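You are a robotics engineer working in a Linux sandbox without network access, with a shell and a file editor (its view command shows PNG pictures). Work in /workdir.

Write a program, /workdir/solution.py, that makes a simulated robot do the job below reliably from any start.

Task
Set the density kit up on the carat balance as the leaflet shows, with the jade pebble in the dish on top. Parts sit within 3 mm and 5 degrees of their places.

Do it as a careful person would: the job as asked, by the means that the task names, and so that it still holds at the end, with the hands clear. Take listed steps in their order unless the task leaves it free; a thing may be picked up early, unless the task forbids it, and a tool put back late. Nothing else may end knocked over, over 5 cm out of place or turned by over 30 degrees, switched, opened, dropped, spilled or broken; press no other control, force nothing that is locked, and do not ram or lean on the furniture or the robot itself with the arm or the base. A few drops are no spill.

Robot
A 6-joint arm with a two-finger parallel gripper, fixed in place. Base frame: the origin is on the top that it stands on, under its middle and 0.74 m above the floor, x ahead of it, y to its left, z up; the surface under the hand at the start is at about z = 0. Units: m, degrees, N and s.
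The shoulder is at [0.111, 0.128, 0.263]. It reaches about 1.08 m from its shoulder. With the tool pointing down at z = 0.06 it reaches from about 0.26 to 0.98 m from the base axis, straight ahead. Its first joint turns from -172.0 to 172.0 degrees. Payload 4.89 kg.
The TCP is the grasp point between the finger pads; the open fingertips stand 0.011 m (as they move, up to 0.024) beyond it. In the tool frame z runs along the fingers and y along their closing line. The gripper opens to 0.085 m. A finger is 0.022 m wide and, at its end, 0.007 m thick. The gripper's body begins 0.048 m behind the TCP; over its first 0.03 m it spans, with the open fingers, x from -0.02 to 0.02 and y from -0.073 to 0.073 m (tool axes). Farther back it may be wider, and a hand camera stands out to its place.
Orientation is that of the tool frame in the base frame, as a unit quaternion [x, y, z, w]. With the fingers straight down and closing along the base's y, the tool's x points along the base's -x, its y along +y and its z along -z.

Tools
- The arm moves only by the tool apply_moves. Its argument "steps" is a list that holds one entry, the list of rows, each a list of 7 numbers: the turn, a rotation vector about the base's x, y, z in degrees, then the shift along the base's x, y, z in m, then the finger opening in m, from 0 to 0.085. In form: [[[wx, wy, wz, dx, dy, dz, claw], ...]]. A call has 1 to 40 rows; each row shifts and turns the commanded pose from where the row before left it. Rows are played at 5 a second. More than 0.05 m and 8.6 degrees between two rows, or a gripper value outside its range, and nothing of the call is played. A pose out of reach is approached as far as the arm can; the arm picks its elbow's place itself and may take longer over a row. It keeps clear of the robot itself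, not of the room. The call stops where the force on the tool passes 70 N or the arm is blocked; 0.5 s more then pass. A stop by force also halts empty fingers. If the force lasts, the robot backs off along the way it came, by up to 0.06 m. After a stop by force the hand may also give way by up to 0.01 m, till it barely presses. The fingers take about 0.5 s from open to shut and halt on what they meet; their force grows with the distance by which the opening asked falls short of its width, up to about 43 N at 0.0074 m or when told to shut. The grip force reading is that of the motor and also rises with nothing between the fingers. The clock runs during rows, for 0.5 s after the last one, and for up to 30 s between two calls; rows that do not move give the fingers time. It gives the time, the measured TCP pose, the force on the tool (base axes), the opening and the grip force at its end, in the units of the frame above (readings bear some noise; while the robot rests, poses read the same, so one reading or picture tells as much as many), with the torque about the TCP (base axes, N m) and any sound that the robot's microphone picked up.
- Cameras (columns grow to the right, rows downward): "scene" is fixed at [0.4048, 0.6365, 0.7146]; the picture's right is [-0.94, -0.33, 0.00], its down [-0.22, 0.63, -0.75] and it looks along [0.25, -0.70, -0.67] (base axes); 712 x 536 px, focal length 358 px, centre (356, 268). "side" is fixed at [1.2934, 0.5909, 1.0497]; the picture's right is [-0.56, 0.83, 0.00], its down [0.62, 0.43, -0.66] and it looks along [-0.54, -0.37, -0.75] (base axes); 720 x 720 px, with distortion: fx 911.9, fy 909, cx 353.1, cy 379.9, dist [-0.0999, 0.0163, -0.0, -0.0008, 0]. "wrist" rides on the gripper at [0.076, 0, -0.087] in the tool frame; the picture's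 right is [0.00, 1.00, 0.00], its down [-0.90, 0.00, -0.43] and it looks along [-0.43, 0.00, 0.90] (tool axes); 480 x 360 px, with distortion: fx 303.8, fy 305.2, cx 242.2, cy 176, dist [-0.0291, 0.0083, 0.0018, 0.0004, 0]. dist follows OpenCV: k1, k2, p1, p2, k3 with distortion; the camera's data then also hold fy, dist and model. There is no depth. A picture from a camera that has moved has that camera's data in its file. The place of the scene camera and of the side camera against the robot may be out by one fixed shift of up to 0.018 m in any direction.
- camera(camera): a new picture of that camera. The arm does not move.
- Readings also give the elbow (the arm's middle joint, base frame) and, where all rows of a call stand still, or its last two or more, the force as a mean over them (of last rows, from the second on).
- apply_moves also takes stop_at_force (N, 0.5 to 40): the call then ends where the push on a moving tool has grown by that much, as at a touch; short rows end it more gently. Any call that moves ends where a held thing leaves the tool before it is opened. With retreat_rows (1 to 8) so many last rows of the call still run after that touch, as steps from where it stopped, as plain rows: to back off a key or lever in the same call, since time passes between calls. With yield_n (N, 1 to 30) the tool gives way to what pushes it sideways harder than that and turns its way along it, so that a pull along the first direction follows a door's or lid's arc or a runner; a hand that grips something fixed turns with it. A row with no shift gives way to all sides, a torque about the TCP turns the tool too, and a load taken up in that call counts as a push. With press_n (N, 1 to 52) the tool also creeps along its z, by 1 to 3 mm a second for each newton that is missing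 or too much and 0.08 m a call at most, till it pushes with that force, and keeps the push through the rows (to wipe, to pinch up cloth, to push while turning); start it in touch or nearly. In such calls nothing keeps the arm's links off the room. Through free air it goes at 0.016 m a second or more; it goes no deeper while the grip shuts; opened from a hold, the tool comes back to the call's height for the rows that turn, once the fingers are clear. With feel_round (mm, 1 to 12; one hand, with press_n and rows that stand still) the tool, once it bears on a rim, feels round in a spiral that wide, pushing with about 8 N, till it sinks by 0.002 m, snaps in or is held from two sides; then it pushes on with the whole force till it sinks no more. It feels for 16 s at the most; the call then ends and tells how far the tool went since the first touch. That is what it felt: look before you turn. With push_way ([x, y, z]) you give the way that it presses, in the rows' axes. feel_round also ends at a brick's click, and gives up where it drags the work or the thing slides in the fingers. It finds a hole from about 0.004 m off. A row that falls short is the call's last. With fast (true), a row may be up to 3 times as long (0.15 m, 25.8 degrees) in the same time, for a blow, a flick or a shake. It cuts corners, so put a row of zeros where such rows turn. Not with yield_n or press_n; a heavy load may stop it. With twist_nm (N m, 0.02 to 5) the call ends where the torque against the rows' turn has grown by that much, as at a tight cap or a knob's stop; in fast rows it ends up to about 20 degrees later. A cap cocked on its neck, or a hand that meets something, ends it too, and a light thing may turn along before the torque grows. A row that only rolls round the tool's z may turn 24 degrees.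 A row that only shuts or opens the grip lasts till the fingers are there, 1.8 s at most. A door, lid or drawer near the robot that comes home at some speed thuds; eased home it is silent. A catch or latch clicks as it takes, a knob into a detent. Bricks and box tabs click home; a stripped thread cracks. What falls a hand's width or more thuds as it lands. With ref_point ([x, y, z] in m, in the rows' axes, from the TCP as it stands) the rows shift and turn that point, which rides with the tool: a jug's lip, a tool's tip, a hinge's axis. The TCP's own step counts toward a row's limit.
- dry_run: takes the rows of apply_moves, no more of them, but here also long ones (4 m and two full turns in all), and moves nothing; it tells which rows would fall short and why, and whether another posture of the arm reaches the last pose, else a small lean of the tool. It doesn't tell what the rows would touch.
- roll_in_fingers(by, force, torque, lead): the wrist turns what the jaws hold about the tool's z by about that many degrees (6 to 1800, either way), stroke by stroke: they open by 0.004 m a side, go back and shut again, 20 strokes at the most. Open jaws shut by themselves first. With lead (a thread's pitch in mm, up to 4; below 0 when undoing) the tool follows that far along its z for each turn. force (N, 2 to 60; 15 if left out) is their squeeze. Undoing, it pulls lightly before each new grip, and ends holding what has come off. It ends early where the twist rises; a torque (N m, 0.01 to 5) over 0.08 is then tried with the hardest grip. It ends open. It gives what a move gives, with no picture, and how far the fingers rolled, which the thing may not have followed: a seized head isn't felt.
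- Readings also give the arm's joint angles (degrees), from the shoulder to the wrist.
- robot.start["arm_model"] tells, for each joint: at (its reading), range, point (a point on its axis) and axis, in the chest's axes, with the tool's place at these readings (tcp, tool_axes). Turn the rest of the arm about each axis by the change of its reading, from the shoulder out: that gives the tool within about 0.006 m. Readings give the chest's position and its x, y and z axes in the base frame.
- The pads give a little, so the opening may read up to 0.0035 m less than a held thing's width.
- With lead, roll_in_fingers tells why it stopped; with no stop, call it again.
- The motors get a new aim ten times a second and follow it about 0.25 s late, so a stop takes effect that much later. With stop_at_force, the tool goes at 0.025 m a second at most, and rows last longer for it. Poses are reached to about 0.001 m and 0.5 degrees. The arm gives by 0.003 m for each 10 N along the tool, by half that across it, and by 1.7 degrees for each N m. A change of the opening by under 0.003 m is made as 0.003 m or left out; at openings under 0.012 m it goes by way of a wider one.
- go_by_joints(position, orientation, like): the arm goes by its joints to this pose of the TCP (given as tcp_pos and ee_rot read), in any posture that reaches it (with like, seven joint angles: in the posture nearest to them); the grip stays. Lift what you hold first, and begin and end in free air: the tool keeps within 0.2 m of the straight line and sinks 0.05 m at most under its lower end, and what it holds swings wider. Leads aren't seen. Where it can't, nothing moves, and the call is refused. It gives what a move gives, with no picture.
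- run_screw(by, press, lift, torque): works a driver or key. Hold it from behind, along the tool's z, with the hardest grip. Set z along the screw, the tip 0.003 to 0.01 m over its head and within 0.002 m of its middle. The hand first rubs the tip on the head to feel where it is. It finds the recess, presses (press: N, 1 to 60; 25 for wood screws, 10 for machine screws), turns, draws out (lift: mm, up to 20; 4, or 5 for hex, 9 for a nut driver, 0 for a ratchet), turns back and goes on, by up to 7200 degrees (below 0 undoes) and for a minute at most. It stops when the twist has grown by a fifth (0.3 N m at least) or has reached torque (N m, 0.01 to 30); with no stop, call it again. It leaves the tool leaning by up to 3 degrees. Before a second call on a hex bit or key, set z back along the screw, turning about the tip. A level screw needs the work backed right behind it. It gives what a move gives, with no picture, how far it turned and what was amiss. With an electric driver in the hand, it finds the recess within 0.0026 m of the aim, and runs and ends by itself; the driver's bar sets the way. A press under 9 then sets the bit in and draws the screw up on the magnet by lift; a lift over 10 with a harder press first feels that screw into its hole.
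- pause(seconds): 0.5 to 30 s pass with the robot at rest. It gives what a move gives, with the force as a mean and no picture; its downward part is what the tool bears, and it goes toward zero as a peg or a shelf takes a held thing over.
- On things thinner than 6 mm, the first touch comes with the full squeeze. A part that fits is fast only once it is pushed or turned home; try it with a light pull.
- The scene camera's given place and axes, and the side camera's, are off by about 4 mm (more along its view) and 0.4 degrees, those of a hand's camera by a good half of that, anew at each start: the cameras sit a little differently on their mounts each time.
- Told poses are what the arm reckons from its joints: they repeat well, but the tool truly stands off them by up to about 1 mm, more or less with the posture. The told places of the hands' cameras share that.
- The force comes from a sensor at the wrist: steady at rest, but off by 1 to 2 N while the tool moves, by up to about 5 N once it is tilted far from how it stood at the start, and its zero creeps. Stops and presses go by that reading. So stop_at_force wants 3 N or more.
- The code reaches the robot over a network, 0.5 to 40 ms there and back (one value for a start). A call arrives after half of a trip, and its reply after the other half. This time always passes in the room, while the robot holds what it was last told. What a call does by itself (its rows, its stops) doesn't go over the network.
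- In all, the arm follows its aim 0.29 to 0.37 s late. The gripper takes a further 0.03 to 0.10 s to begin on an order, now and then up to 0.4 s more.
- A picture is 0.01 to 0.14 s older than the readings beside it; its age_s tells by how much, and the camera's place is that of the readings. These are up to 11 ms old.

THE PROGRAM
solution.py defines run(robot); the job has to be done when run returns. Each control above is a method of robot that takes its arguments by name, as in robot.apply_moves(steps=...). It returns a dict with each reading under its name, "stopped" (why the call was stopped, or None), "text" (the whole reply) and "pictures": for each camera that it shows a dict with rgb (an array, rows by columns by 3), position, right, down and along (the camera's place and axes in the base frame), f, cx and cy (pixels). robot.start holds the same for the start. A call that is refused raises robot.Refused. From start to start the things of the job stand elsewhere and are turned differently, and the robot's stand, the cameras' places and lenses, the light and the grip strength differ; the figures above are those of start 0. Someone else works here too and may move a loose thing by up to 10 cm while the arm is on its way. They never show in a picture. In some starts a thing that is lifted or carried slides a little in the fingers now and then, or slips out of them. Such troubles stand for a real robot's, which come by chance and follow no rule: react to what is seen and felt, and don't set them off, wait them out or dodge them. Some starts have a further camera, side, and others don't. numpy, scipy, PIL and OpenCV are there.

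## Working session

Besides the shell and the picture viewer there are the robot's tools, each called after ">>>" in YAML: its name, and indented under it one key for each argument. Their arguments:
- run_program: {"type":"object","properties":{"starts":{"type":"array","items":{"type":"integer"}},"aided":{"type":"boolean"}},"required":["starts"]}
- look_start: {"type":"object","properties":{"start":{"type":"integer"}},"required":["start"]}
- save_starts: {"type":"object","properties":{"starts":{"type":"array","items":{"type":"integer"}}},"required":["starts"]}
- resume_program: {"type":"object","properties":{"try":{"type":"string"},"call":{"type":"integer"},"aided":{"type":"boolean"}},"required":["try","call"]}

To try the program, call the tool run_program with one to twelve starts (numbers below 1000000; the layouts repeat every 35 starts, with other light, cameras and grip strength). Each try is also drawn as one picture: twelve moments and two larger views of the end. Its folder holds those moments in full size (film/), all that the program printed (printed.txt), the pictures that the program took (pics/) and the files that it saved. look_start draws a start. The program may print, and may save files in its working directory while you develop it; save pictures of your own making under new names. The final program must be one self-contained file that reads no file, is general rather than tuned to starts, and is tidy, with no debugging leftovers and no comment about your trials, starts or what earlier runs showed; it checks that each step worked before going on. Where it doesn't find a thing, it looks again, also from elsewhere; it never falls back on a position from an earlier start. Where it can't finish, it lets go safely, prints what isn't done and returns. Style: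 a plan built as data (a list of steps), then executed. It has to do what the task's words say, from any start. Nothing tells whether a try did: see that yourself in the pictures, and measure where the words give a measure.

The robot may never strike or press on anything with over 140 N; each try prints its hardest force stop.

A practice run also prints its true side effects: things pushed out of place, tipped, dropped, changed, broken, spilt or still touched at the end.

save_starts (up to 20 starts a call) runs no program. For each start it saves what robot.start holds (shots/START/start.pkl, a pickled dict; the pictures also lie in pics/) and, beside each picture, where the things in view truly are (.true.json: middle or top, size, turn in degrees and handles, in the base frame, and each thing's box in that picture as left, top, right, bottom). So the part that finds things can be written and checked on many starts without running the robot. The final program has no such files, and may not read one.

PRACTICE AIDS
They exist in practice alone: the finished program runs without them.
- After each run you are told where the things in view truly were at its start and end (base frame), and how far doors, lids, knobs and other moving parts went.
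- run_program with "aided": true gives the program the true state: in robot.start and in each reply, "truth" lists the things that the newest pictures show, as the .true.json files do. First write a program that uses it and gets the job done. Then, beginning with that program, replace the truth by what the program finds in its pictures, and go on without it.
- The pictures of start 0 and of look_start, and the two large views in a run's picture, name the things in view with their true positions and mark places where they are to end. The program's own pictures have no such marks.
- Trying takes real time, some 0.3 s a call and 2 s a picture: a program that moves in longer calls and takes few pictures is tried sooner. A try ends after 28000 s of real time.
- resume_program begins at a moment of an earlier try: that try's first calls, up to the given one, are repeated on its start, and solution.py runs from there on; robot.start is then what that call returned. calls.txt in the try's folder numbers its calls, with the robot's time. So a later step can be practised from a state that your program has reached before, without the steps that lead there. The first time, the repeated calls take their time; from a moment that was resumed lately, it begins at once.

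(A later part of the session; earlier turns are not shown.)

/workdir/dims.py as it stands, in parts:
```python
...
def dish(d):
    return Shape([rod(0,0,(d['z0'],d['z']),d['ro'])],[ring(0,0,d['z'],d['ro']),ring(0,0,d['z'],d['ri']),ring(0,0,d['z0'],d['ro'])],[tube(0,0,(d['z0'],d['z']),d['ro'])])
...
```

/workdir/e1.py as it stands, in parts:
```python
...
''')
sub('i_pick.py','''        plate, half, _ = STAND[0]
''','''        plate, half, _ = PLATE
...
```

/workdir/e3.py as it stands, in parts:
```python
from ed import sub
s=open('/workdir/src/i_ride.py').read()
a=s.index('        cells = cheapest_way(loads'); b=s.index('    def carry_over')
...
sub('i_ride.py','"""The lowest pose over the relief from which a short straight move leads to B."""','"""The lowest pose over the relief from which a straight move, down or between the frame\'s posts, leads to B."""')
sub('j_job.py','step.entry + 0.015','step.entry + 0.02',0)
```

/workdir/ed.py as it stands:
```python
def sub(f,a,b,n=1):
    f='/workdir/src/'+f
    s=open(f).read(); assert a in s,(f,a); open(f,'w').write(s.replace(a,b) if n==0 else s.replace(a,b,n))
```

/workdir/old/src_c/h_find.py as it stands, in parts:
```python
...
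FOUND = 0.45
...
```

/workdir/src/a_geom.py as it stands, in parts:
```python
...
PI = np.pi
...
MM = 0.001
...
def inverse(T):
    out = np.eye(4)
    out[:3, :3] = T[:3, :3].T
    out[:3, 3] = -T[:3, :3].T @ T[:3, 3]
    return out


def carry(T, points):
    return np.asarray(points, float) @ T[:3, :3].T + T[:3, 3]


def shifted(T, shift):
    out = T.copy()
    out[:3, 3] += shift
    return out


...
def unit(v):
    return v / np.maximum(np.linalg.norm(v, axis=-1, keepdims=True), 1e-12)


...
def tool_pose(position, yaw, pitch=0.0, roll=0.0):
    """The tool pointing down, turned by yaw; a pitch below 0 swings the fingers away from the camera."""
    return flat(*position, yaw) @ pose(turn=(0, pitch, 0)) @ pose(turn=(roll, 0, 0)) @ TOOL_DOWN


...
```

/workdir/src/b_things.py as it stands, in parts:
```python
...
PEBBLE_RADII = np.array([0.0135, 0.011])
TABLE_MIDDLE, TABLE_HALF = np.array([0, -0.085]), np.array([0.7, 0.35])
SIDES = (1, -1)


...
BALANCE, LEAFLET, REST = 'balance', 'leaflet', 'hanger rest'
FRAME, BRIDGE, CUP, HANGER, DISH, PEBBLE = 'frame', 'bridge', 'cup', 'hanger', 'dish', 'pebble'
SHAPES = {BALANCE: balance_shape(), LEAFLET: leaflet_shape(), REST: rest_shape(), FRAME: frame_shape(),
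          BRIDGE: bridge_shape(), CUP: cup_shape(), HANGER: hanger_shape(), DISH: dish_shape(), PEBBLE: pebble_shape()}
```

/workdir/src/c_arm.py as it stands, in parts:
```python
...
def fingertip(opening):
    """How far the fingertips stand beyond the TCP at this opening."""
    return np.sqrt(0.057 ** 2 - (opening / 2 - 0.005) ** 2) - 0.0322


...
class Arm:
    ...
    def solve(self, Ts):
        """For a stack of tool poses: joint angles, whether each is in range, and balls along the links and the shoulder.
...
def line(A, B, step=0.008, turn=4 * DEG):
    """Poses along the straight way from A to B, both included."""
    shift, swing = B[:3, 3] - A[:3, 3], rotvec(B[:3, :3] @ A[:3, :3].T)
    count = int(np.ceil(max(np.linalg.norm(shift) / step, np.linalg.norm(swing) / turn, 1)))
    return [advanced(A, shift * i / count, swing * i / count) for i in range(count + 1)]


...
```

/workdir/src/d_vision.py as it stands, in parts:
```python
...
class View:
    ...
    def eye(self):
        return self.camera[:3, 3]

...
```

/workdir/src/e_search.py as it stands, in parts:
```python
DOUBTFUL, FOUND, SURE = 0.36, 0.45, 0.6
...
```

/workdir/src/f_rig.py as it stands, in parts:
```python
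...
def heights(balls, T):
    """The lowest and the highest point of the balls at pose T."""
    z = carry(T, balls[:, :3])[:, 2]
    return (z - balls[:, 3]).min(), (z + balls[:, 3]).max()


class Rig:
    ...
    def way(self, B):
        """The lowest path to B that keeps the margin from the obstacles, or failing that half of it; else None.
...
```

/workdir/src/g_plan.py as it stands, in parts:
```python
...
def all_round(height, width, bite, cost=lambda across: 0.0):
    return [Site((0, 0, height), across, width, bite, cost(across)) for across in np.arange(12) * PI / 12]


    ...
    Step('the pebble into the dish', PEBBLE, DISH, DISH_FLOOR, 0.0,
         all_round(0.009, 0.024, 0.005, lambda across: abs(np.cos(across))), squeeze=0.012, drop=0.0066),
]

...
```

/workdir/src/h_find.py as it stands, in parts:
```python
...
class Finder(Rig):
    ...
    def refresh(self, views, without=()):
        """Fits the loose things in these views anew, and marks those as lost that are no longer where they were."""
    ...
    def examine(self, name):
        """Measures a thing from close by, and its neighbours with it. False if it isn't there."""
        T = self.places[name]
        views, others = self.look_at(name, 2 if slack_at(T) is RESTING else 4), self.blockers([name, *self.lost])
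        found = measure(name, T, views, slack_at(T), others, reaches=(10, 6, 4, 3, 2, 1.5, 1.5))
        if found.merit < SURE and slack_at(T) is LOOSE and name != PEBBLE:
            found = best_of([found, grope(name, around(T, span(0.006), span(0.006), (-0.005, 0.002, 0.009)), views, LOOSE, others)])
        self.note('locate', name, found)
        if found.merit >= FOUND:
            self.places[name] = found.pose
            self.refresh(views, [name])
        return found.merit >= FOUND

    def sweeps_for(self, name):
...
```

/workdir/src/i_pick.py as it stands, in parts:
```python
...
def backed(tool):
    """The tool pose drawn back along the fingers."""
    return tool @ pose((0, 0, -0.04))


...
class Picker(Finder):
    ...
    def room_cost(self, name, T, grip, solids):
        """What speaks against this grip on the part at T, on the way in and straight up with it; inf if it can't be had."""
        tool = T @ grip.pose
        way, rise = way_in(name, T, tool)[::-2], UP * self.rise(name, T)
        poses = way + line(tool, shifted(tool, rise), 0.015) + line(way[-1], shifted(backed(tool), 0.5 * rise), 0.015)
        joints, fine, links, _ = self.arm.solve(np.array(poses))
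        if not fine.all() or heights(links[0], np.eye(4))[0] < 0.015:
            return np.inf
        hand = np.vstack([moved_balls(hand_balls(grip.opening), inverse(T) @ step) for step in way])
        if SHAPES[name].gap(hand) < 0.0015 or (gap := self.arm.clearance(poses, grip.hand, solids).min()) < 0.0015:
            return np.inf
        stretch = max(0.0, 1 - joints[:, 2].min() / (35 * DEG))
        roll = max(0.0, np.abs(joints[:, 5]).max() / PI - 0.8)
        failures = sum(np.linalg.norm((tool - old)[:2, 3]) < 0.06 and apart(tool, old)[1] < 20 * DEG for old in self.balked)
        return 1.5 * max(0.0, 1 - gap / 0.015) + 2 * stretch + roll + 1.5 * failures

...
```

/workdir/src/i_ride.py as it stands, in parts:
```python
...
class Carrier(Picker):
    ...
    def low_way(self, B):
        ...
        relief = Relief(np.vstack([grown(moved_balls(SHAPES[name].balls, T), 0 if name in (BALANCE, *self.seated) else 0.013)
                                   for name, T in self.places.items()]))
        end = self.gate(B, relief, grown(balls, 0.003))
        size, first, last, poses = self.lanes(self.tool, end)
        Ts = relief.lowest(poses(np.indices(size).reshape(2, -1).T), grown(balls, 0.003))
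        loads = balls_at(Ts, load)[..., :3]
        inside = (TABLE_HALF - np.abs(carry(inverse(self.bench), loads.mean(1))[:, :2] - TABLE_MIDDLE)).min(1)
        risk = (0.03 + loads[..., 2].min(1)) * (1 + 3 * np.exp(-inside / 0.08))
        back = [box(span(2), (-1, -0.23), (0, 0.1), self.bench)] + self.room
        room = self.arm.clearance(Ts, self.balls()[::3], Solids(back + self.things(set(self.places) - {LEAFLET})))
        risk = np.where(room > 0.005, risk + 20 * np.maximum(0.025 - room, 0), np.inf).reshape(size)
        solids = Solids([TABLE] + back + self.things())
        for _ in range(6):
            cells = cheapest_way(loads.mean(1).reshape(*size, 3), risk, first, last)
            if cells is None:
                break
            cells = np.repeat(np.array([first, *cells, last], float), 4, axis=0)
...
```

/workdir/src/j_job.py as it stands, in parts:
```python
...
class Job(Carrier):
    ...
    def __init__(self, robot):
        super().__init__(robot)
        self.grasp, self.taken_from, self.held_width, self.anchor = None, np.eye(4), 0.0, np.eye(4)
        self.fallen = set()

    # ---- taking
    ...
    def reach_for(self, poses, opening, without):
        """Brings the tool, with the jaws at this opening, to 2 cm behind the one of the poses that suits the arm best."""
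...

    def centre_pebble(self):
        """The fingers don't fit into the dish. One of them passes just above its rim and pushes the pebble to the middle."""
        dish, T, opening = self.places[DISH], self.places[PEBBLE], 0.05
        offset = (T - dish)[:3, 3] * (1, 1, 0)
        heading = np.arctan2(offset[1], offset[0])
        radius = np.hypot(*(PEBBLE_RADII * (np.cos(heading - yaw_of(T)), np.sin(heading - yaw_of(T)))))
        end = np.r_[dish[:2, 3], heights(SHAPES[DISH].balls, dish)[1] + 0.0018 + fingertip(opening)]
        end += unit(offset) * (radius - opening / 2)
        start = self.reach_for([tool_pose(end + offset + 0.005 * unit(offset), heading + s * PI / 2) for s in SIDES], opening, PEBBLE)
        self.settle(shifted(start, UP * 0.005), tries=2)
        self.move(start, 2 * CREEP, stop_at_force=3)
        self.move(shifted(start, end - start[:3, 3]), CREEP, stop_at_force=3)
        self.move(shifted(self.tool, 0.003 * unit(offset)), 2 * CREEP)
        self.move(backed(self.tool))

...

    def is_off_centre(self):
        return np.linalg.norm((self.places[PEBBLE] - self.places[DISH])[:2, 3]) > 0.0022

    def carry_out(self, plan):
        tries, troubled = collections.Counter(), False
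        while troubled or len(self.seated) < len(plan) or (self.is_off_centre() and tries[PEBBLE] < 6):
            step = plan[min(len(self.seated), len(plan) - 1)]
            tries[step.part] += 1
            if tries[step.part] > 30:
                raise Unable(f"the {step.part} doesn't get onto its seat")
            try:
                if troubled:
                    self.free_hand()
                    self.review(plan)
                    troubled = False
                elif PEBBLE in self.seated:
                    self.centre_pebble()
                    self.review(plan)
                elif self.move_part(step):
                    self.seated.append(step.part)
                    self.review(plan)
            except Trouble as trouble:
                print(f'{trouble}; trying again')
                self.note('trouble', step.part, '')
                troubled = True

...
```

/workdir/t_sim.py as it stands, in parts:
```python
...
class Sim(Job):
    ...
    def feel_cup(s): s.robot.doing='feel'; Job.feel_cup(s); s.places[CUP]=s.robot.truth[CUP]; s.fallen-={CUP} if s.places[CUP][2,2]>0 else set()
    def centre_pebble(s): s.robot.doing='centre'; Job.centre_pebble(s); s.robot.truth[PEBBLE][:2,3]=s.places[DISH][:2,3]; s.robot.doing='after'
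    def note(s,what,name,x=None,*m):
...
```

```bash
cd /workdir && cat > e4.py <<'E'
from ed import sub
sub('g_plan.py','''         all_round(0.009, 0.024, 0.005, lambda across: abs(np.cos(across))), squeeze=0.012''','''         all_round(0.009, 0.024, 0.005, lambda across: abs(np.cos(across)))
         + all_round(0.009, 0.024, 0.0025, lambda across: 1 + abs(np.cos(across))), squeeze=0.012''')
sub('i_pick.py','''        poses = way + line(tool, shifted(tool, rise), 0.015) + line(way[-1], shifted(backed(tool), 0.5 * rise), 0.015)
        joints, fine, links, _ = self.arm.solve(np.array(poses))
        if not fine.all() or heights(links[0], np.eye(4))[0] < 0.015:
            return np.inf
''','''        poses = np.array(way + line(tool, shifted(tool, rise), 0.015) + line(way[-1], shifted(backed(tool), 0.5 * rise), 0.015))
        joints, fine, links, _ = self.arm.solve(poses)
        if not fine[poses[:, 2, 3] < max(way[-1][2, 3], tool[2, 3] + 0.05) + MM].all() or heights(links[0], np.eye(4))[0] < 0.015:
            return np.inf
        poses, joints, cramped = poses[fine], joints[fine], 2 * (not fine.all())
''')
sub('i_pick.py','+ 2 * stretch + roll + 1.5 * failures','+ 2 * stretch + cramped + roll + 1.5 * failures')
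sub('h_find.py','''        if found.merit >= FOUND:
            self.places[name] = found.pose
            self.refresh(views, [name])
        return found.merit >= FOUND
''','''        among_clutter = name != LEAFLET and carry(inverse(self.bench) @ found.pose, SHAPES[name].middle)[1] < CLUTTER
        if found.merit < (SURE if among_clutter else FOUND):
            return False
        self.places[name] = found.pose
        self.refresh(views, [name])
        return True
''')
sub('h_find.py','''        """Measures a thing from close by, and its neighbours with it. False if it isn't there."""''','''        """Measures a thing from close by, and its neighbours with it. False if it isn't there.

        At the back of the table lie clear bags with stones in them, so more proof is asked for there.
        """''')
sub('b_things.py','''np.array([0.7, 0.35])
''','''np.array([0.7, 0.35])
CLUTTER = -0.23
''')
sub('i_ride.py','(-1, -0.23)','(-1, CLUTTER)')
sub('j_job.py','''        dish, T, opening = self.places[DISH], self.places[PEBBLE], 0.05
        offset = (T - dish)[:3, 3] * (1, 1, 0)
''','''        dish, T, opening, offset = self.places[DISH], self.places[PEBBLE], 0.05, self.pebble_offset()
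        if self.pushed is not None:
            self.lag = np.clip(self.lag + 0.7 * offset @ self.pushed, 0, 0.004)
        self.pushed = unit(offset)
''')
sub('j_job.py','''        end = np.r_[dish[:2, 3], heights(SHAPES[DISH].balls, dish)[1] + 0.0018 + fingertip(opening)]
        end += unit(offset) * (radius - opening / 2)
        start = self.reach_for([tool_pose(end + offset + 0.005 * unit(offset), heading + s * PI / 2) for s in SIDES], opening, PEBBLE)
''','''        start = np.r_[T[:2, 3], heights(SHAPES[DISH].balls, dish)[1] + 0.0018 + fingertip(opening)]
        start += unit(offset) * (radius - opening / 2 + 0.005)
        end = start - offset - unit(offset) * (0.005 + self.lag)
        start = self.reach_for([tool_pose(start, heading + s * PI / 2) for s in SIDES], opening, PEBBLE)
''')
sub('j_job.py','''    def centre_pebble(self):
        """The fingers don't fit into the dish. One of them passes just above its rim and pushes the pebble to the middle."""''','''    def pebble_offset(self):
        """How far the pebble lies from the middle of the dish and of the pan."""
        return (self.places[PEBBLE] - (self.places[DISH] + self.places[BALANCE]) / 2)[:3, 3] * (1, 1, 0)

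    def centre_pebble(self):
        """The fingers don't fit into the dish. One of them passes just above its rim and pushes the pebble to the middle.

        The pebble rocks back a little after a push; lag makes up for that.
        """''')
sub('j_job.py','''        self.fallen = set()
''','''        self.fallen, self.pushed, self.lag = set(), None, 0.0015
''')
sub('j_job.py','''    def is_off_centre(self):
        return np.linalg.norm((self.places[PEBBLE] - self.places[DISH])[:2, 3]) > 0.0022

    def carry_out(self, plan):
        tries, troubled = collections.Counter(), False
        while troubled or len(self.seated) < len(plan) or (self.is_off_centre() and tries[PEBBLE] < 6):
''','''    def carry_out(self, plan):
        tries, pushes, troubled = collections.Counter(), 0, False
        while troubled or len(self.seated) < len(plan) or (np.linalg.norm(self.pebble_offset()) > 0.0018 and pushes < 7):
''')
sub('j_job.py','''                elif PEBBLE in self.seated:
''','''                elif PEBBLE in self.seated:
                    pushes += 1
''')
E
python e4.py; sed -i 's/s.robot.truth\[PEBBLE\]\[:2,3\]=s.places\[DISH\]\[:2,3\]/s.robot.truth[PEBBLE][:2,3]=s.places[BALANCE][:2,3]/' t_sim.py; OMP_NUM_THREADS=1 timeout 500 python t_sim.py 0 0 | cut -c1-150 | grep -v "ok gap 2 put pebble.*s  $"; ./build.sh x_debug.py
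```

```text
13 ok gap 2 put pebble rows 2142 carry 200 >.1:55 >.18:16 0.4s  regrasp 94; regrasp 0
14 ok gap 2 put pebble rows 1882 carry 203 >.1:82 >.18:26 0.4s  regrasp 0; hanger high
```

>>> run_program:
  starts: [12,22,25,31,19,29,26,34]

```text
start 12: the program ran to its end; ended at 632 s after 368 calls; force stops 0; side effects: none; picture: runs/030_start12/film.png
truly, at the start (base frame, m): weighing frame middle [0.731, -0.031, 0.072], turned -159.0 degrees; beaker bridge middle [0.762, 0.095, 0.018], turned 157.0 degrees; density cup middle [0.885, 0.146, 0.035], turned -91.0 degrees; basket hanger middle [0.261, 0.113, 0.053], turned -104.0 degrees; weighing dish middle [0.539, 0.202, 0.011], turned 95.0 degrees; jade pebble middle [0.203, 0.145, 0.008], turned -116.0 degrees; leaflet middle [0.672, -0.28, 0.133], turned -174.0 degrees; carat balance middle [0.55, 0.017, 0.04], turned 180.0 degrees; hanger rest middle [0.337, 0.071, 0.056], turned -147.0 degrees; sample bag middle [0.105, -0.337, 0.01], turned 174.0 degrees
truly, at the end (base frame, m): weighing frame middle [0.55, -0.015, 0.138], turned -180.0 degrees; beaker bridge middle [0.55, -0.015, 0.08], turned -180.0 degrees; density cup middle [0.55, -0.015, 0.128], turned -108.0 degrees; basket hanger middle [0.55, -0.015, 0.162], turned -180.0 degrees; weighing dish middle [0.55, -0.015, 0.218], turned 68.0 degrees; jade pebble middle [0.549, -0.014, 0.228], turned -152.0 degrees; carat balance middle [0.55, 0.018, 0.04], turned 180.0 degrees; hanger rest middle [0.337, 0.071, 0.056], turned -147.0 degrees; leaflet middle [0.672, -0.28, 0.133], turned -174.0 degrees
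The density kit is set up, with the pebble in the dish.

start 22: the program ran to its end; ended at 550 s after 332 calls; force stops 0; side effects: none; picture: runs/030_start22/film.png
truly, at the start (base frame, m): weighing frame middle [0.745, -0.014, 0.072], turned -165.0 degrees; beaker bridge middle [0.699, 0.169, 0.018], turned 173.0 degrees; density cup middle [0.873, 0.045, 0.035], turned 67.0 degrees; basket hanger middle [0.312, 0.107, 0.053], turned 48.0 degrees; weighing dish middle [0.485, 0.245, 0.011], turned -152.0 degrees; jade pebble middle [0.223, 0.239, 0.008], turned -161.0 degrees; carat balance middle [0.5, 0.067, 0.04], turned 180.0 degrees
truly, at the end (base frame, m): weighing frame middle [0.5, 0.035, 0.138], turned -180.0 degrees; beaker bridge middle [0.5, 0.035, 0.08], turned -180.0 degrees; density cup middle [0.5, 0.035, 0.128], turned 64.0 degrees; basket hanger middle [0.501, 0.035, 0.162], turned 0.0 degrees; weighing dish middle [0.501, 0.035, 0.218], turned 177.0 degrees; jade pebble middle [0.5, 0.036, 0.228], turned 169.0 degrees; carat balance middle [0.5, 0.067, 0.04], turned 180.0 degrees; hanger rest middle [0.28, 0.005, 0.056], turned 180.0 degrees; leaflet middle [0.503, -0.264, 0.133], turned -176.0 degrees
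The density kit is set up, with the pebble in the dish.

start 25: the program ran to its end; ended at 56 s after 12 calls; force stops 0; side effects: none; picture: runs/030_start25/film.png
truly, at the start (base frame, m): weighing frame middle [0.025, -0.855, 0.072], turned 121.0 degrees; beaker bridge middle [0.173, -0.806, 0.018], turned 129.0 degrees; density cup middle [0.292, -0.726, 0.035], turned 58.0 degrees; basket hanger middle [0.233, -0.405, 0.053], turned 19.0 degrees; weighing dish middle [0.182, -0.412, 0.011], turned 15.0 degrees; jade pebble middle [0.31, -0.326, 0.008], turned 104.0 degrees; leaflet middle [-0.182, -0.539, 0.133], turned 85.0 degrees; carat balance middle [0.117, -0.6, 0.04], turned 90.0 degrees
truly, at the end (base frame, m): weighing frame middle [0.025, -0.855, 0.072], turned 121.0 degrees; beaker bridge middle [0.173, -0.806, 0.018], turned 129.0 degrees; density cup middle [0.292, -0.726, 0.035], turned 58.0 degrees; basket hanger middle [0.233, -0.405, 0.053], turned 19.0 degrees; weighing dish middle [0.182, -0.412, 0.011], turned 15.0 degrees; jade pebble middle [0.31, -0.326, 0.008], turned 104.0 degrees; leaflet middle [-0.182, -0.539, 0.133], turned 85.0 degrees; carat balance middle [0.117, -0.6, 0.04], turned 90.0 degrees
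Stopped: the balance isn't to be seen.
Not done: put the frame onto the pan's pins.
Not done: put the bridge into the two slots.
Not done: put the cup into the bridge's ring.
Not done: put the hanger onto the frame's pins.
Not done: put the dish onto the hanger's pin.
Not done: put the pebble into the dish.

start 31: the program ran to its end; ended at 684 s after 402 calls; force stops 0; side effects: none; picture: runs/030_start31/film.png
truly, at the start (base frame, m): weighing frame middle [0.111, -0.784, 0.072], turned 68.0 degrees; beaker bridge middle [0.282, -0.818, 0.018], turned -118.0 degrees; density cup middle [-0.015, -0.784, 0.035], turned -171.0 degrees; basket hanger middle [0.335, -0.382, 0.053], turned 57.0 degrees; weighing dish middle [0.298, -0.225, 0.011], turned 93.0 degrees; jade pebble middle [0.195, -0.294, 0.008], turned 122.0 degrees
truly, at the end (base frame, m): weighing frame middle [0.134, -0.549, 0.138], turned 90.0 degrees; beaker bridge middle [0.134, -0.55, 0.08], turned -90.0 degrees; density cup middle [0.134, -0.551, 0.128], turned -160.0 degrees; basket hanger middle [0.134, -0.549, 0.162], turned 90.0 degrees; weighing dish middle [0.134, -0.55, 0.218], turned 61.0 degrees; jade pebble middle [0.134, -0.549, 0.228], turned 120.0 degrees; carat balance middle [0.167, -0.55, 0.04], turned 90.0 degrees; hanger rest middle [0.104, -0.33, 0.056], turned 90.0 degrees; leaflet middle [-0.152, -0.447, 0.133], turned 86.0 degrees
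the arm stopped on its way (stopped in row 5: the held thing left the tool; the commanded pose is now the measured one); trying again
[29|77] event bridge slipped [ 0.283 -0.819  0.016]
[45|117] event bridge not in: 0.0011 0.0054 0.5
the arm stopped on its way (stopped in row 6: the held thing left the tool; the commanded pose is now the measured one); trying again
[79|220] event dish slipped [ 0.274 -0.308  0.016]
The density kit is set up, with the pebble in the dish.

start 19: the program ran to its end; ended at 816 s after 490 calls; force stops 0; side effects: none; picture: runs/030_start19/film.png
truly, at the start (base frame, m): weighing frame middle [0.722, -0.136, 0.072], turned -172.0 degrees; beaker bridge middle [0.717, 0.038, 0.018], turned -93.0 degrees; density cup middle [0.705, -0.052, 0.035], turned -78.0 degrees; basket hanger middle [0.453, 0.131, 0.053], turned 177.0 degrees; weighing dish middle [0.335, 0.08, 0.011], turned -173.0 degrees; jade pebble middle [0.181, 0.038, 0.008], turned 172.0 degrees; carat balance middle [0.5, -0.033, 0.04], turned 180.0 degrees; hanger rest middle [0.28, -0.095, 0.056], turned 180.0 degrees; leaflet middle [0.633, -0.362, 0.133], turned -180.0 degrees
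truly, at the end (base frame, m): weighing frame middle [0.5, -0.065, 0.138], turned 180.0 degrees; beaker bridge middle [0.5, -0.065, 0.08], turned -180.0 degrees; density cup middle [0.5, -0.065, 0.128], turned -95.0 degrees; basket hanger middle [0.5, -0.065, 0.162], turned 180.0 degrees; weighing dish middle [0.5, -0.065, 0.218], turned 170.0 degrees; jade pebble middle [0.499, -0.063, 0.228], turned 137.0 degrees; carat balance middle [0.5, -0.032, 0.04], turned 180.0 degrees; hanger rest middle [0.28, -0.095, 0.056], turned 180.0 degrees; leaflet middle [0.633, -0.362, 0.133], turned -180.0 degrees
the arm stopped on its way (stopped in row 6: the held thing left the tool; the commanded pose is now the measured one); trying again
[41|122] event cup slipped [ 0.672 -0.13   0.016]
[51|148] event cup felt open=True 0.0004
the arm stopped on its way (stopped in row 10: the held thing left the tool; the commanded pose is now the measured one); trying again
[65|197] event hanger slipped [0.452 0.131 0.016]
the arm stopped on its way (stopped in row 11: the held thing left the tool; the commanded pose is now the measured one); trying again
[88|263] event dish slipped [0.335 0.08  0.015]
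The density kit is set up, with the pebble in the dish.

start 29: the program ran to its end; ended at 588 s after 357 calls; force stops 0; side effects: none; picture: runs/030_start29/film.png
truly, at the start (base frame, m): weighing frame middle [0.83, 0.015, 0.072], turned -175.0 degrees; beaker bridge middle [0.784, 0.202, 0.018], turned -89.0 degrees; density cup middle [0.93, 0.223, 0.035], turned 168.0 degrees; basket hanger middle [0.364, 0.158, 0.053], turned 148.0 degrees; weighing dish middle [0.339, 0.292, 0.011], turned -110.0 degrees; jade pebble middle [0.289, 0.193, 0.008], turned -159.0 degrees; carat balance middle [0.6, 0.117, 0.04], turned 180.0 degrees; leaflet middle [0.723, -0.184, 0.133], turned -168.0 degrees; hanger rest middle [0.38, 0.055, 0.056], turned 180.0 degrees
truly, at the end (base frame, m): weighing frame middle [0.6, 0.085, 0.138], turned -180.0 degrees; beaker bridge middle [0.6, 0.085, 0.08], turned -180.0 degrees; density cup middle [0.6, 0.085, 0.128], turned 158.0 degrees; basket hanger middle [0.6, 0.085, 0.162], turned 180.0 degrees; weighing dish middle [0.6, 0.085, 0.218], turned -143.0 degrees; jade pebble middle [0.598, 0.085, 0.228], turned -167.0 degrees; carat balance middle [0.6, 0.117, 0.04], turned 180.0 degrees; leaflet middle [0.723, -0.184, 0.133], turned -168.0 degrees; hanger rest middle [0.38, 0.055, 0.056], turned 180.0 degrees
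the bridge can't be seen in the same place any more; trying again
The density kit is set up, with the pebble in the dish.

start 26: the program ran to its end; ended at 675 s after 381 calls; force stops 0; side effects: none; picture: runs/030_start26/film.png
truly, at the start (base frame, m): weighing frame middle [0.706, -0.009, 0.072], turned -156.0 degrees; beaker bridge middle [0.848, 0.094, 0.018], turned -121.0 degrees; density cup middle [0.719, 0.237, 0.035], turned 115.0 degrees; basket hanger middle [0.222, 0.248, 0.053], turned 68.0 degrees; weighing dish middle [0.326, 0.177, 0.011], turned -129.0 degrees; jade pebble middle [0.247, 0.215, 0.008], turned -136.0 degrees; carat balance middle [0.5, 0.067, 0.04], turned 180.0 degrees; hanger rest middle [0.28, 0.005, 0.056], turned 180.0 degrees; leaflet middle [0.447, -0.222, 0.133], turned -170.0 degrees
truly, at the end (base frame, m): weighing frame middle [0.5, 0.035, 0.138], turned 180.0 degrees; beaker bridge middle [0.499, 0.035, 0.08], turned 180.0 degrees; density cup middle [0.499, 0.036, 0.128], turned 89.0 degrees; basket hanger middle [0.5, 0.035, 0.162], turned 0.0 degrees; weighing dish middle [0.5, 0.035, 0.218], turned -155.0 degrees; jade pebble middle [0.499, 0.036, 0.228], turned -175.0 degrees; carat balance middle [0.5, 0.067, 0.04], turned -180.0 degrees; hanger rest middle [0.28, 0.005, 0.056], turned 180.0 degrees; leaflet middle [0.447, -0.222, 0.133], turned -170.0 degrees
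the arm stopped on its way (stopped in row 8: the held thing left the tool; the commanded pose is now the measured one); trying again
[29|79] event bridge slipped [0.707 0.089 0.017]
The density kit is set up, with the pebble in the dish.

start 34: the program ran to its end; ended at 617 s after 372 calls; force stops 0; side effects: none; picture: runs/030_start34/film.png
truly, at the start (base frame, m): weighing frame middle [-0.007, -0.798, 0.072], turned 93.0 degrees; beaker bridge middle [0.229, -0.858, 0.018], turned -148.0 degrees; density cup middle [0.089, -0.841, 0.035], turned -24.0 degrees; basket hanger middle [0.178, -0.301, 0.053], turned -64.0 degrees; weighing dish middle [0.196, -0.404, 0.011], turned 85.0 degrees; jade pebble middle [0.167, -0.265, 0.008], turned 148.0 degrees
truly, at the end (base frame, m): weighing frame middle [0.085, -0.6, 0.138], turned 90.0 degrees; beaker bridge middle [0.085, -0.6, 0.08], turned 90.0 degrees; density cup middle [0.085, -0.601, 0.128], turned -35.0 degrees; basket hanger middle [0.085, -0.6, 0.162], turned -90.0 degrees; weighing dish middle [0.085, -0.6, 0.218], turned 66.0 degrees; jade pebble middle [0.084, -0.599, 0.228], turned 144.0 degrees; carat balance middle [0.117, -0.6, 0.04], turned 90.0 degrees; hanger rest middle [0.055, -0.38, 0.056], turned 90.0 degrees; leaflet middle [-0.18, -0.529, 0.133], turned 92.0 degrees
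the arm stopped on its way (stopped in row 8: the held thing left the tool; the commanded pose is now the measured one); trying again
[29|78] event bridge slipped [ 0.207 -0.775  0.022]
The density kit is set up, with the pebble in the dish.
```

```bash
cd /workdir && cat build.sh && wc -l src/*.py && ls runs | tail -12 && cat runs/030_start25/calls.txt | head -30 && cat runs/030_start25/printed.txt && cat runs/030_start25/notes.txt | head -30; cat runs/030_start25/moves.txt | head
```

```text
#!/bin/bash
cd /workdir/src && cat [a-w]_*.py "$@" > ../solution.py
   196 src/a_geom.py
    73 src/b_shape.py
   132 src/b_things.py
   184 src/c_arm.py
   251 src/d_vision.py
   211 src/e_search.py
   184 src/f_rig.py
    91 src/g_plan.py
   201 src/h_find.py
   161 src/i_pick.py
   129 src/i_ride.py
   349 src/j_job.py
    25 src/x_arm.py
    60 src/x_collect.py
    45 src/x_debug.py
    24 src/x_dish.py
    18 src/x_drop.py
    24 src/x_dry.py
     5 src/x_peb.py
    16 src/x_resume.py
    28 src/x_survey.py
  2407 total
028_start34
028_start42
028_start9
029_start31
030_start12
030_start19
030_start22
030_start25
030_start26
030_start29
030_start31
030_start34
1 25.2 s camera
2 25.3 s camera
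3 30.7 s camera
4 30.7 s camera
5 39.3 s camera
6 39.3 s camera
7 45.7 s camera
8 45.7 s camera
9 53.0 s camera
10 53.0 s camera
11 54.5 s apply_moves
12 56.2 s apply_moves
Stopped: the balance isn't to be seen.
Not done: put the frame onto the pan's pins.
Not done: put the bridge into the two slots.
Not done: put the cup into the bridge's ring.
Not done: put the hanger onto the frame's pins.
Not done: put the dish onto the hanger's pin.
Not done: put the pebble into the dish.
1 n4 d[0. 0. 0.] r[0. 0. 0.] c0.0850 -> [-133.4 -764.2  320.9] w0.0851 F[0.0, 0.0, -0.1] None
2 n5 d[0. 0. 0.] r[0. 0. 0.] c0.0850 -> [-133.4 -764.2  320.9] w0.0851 F[-0.1, 0.1, 0.1] Nonecat: runs/030_start25/notes.txt: No such file or directory
```

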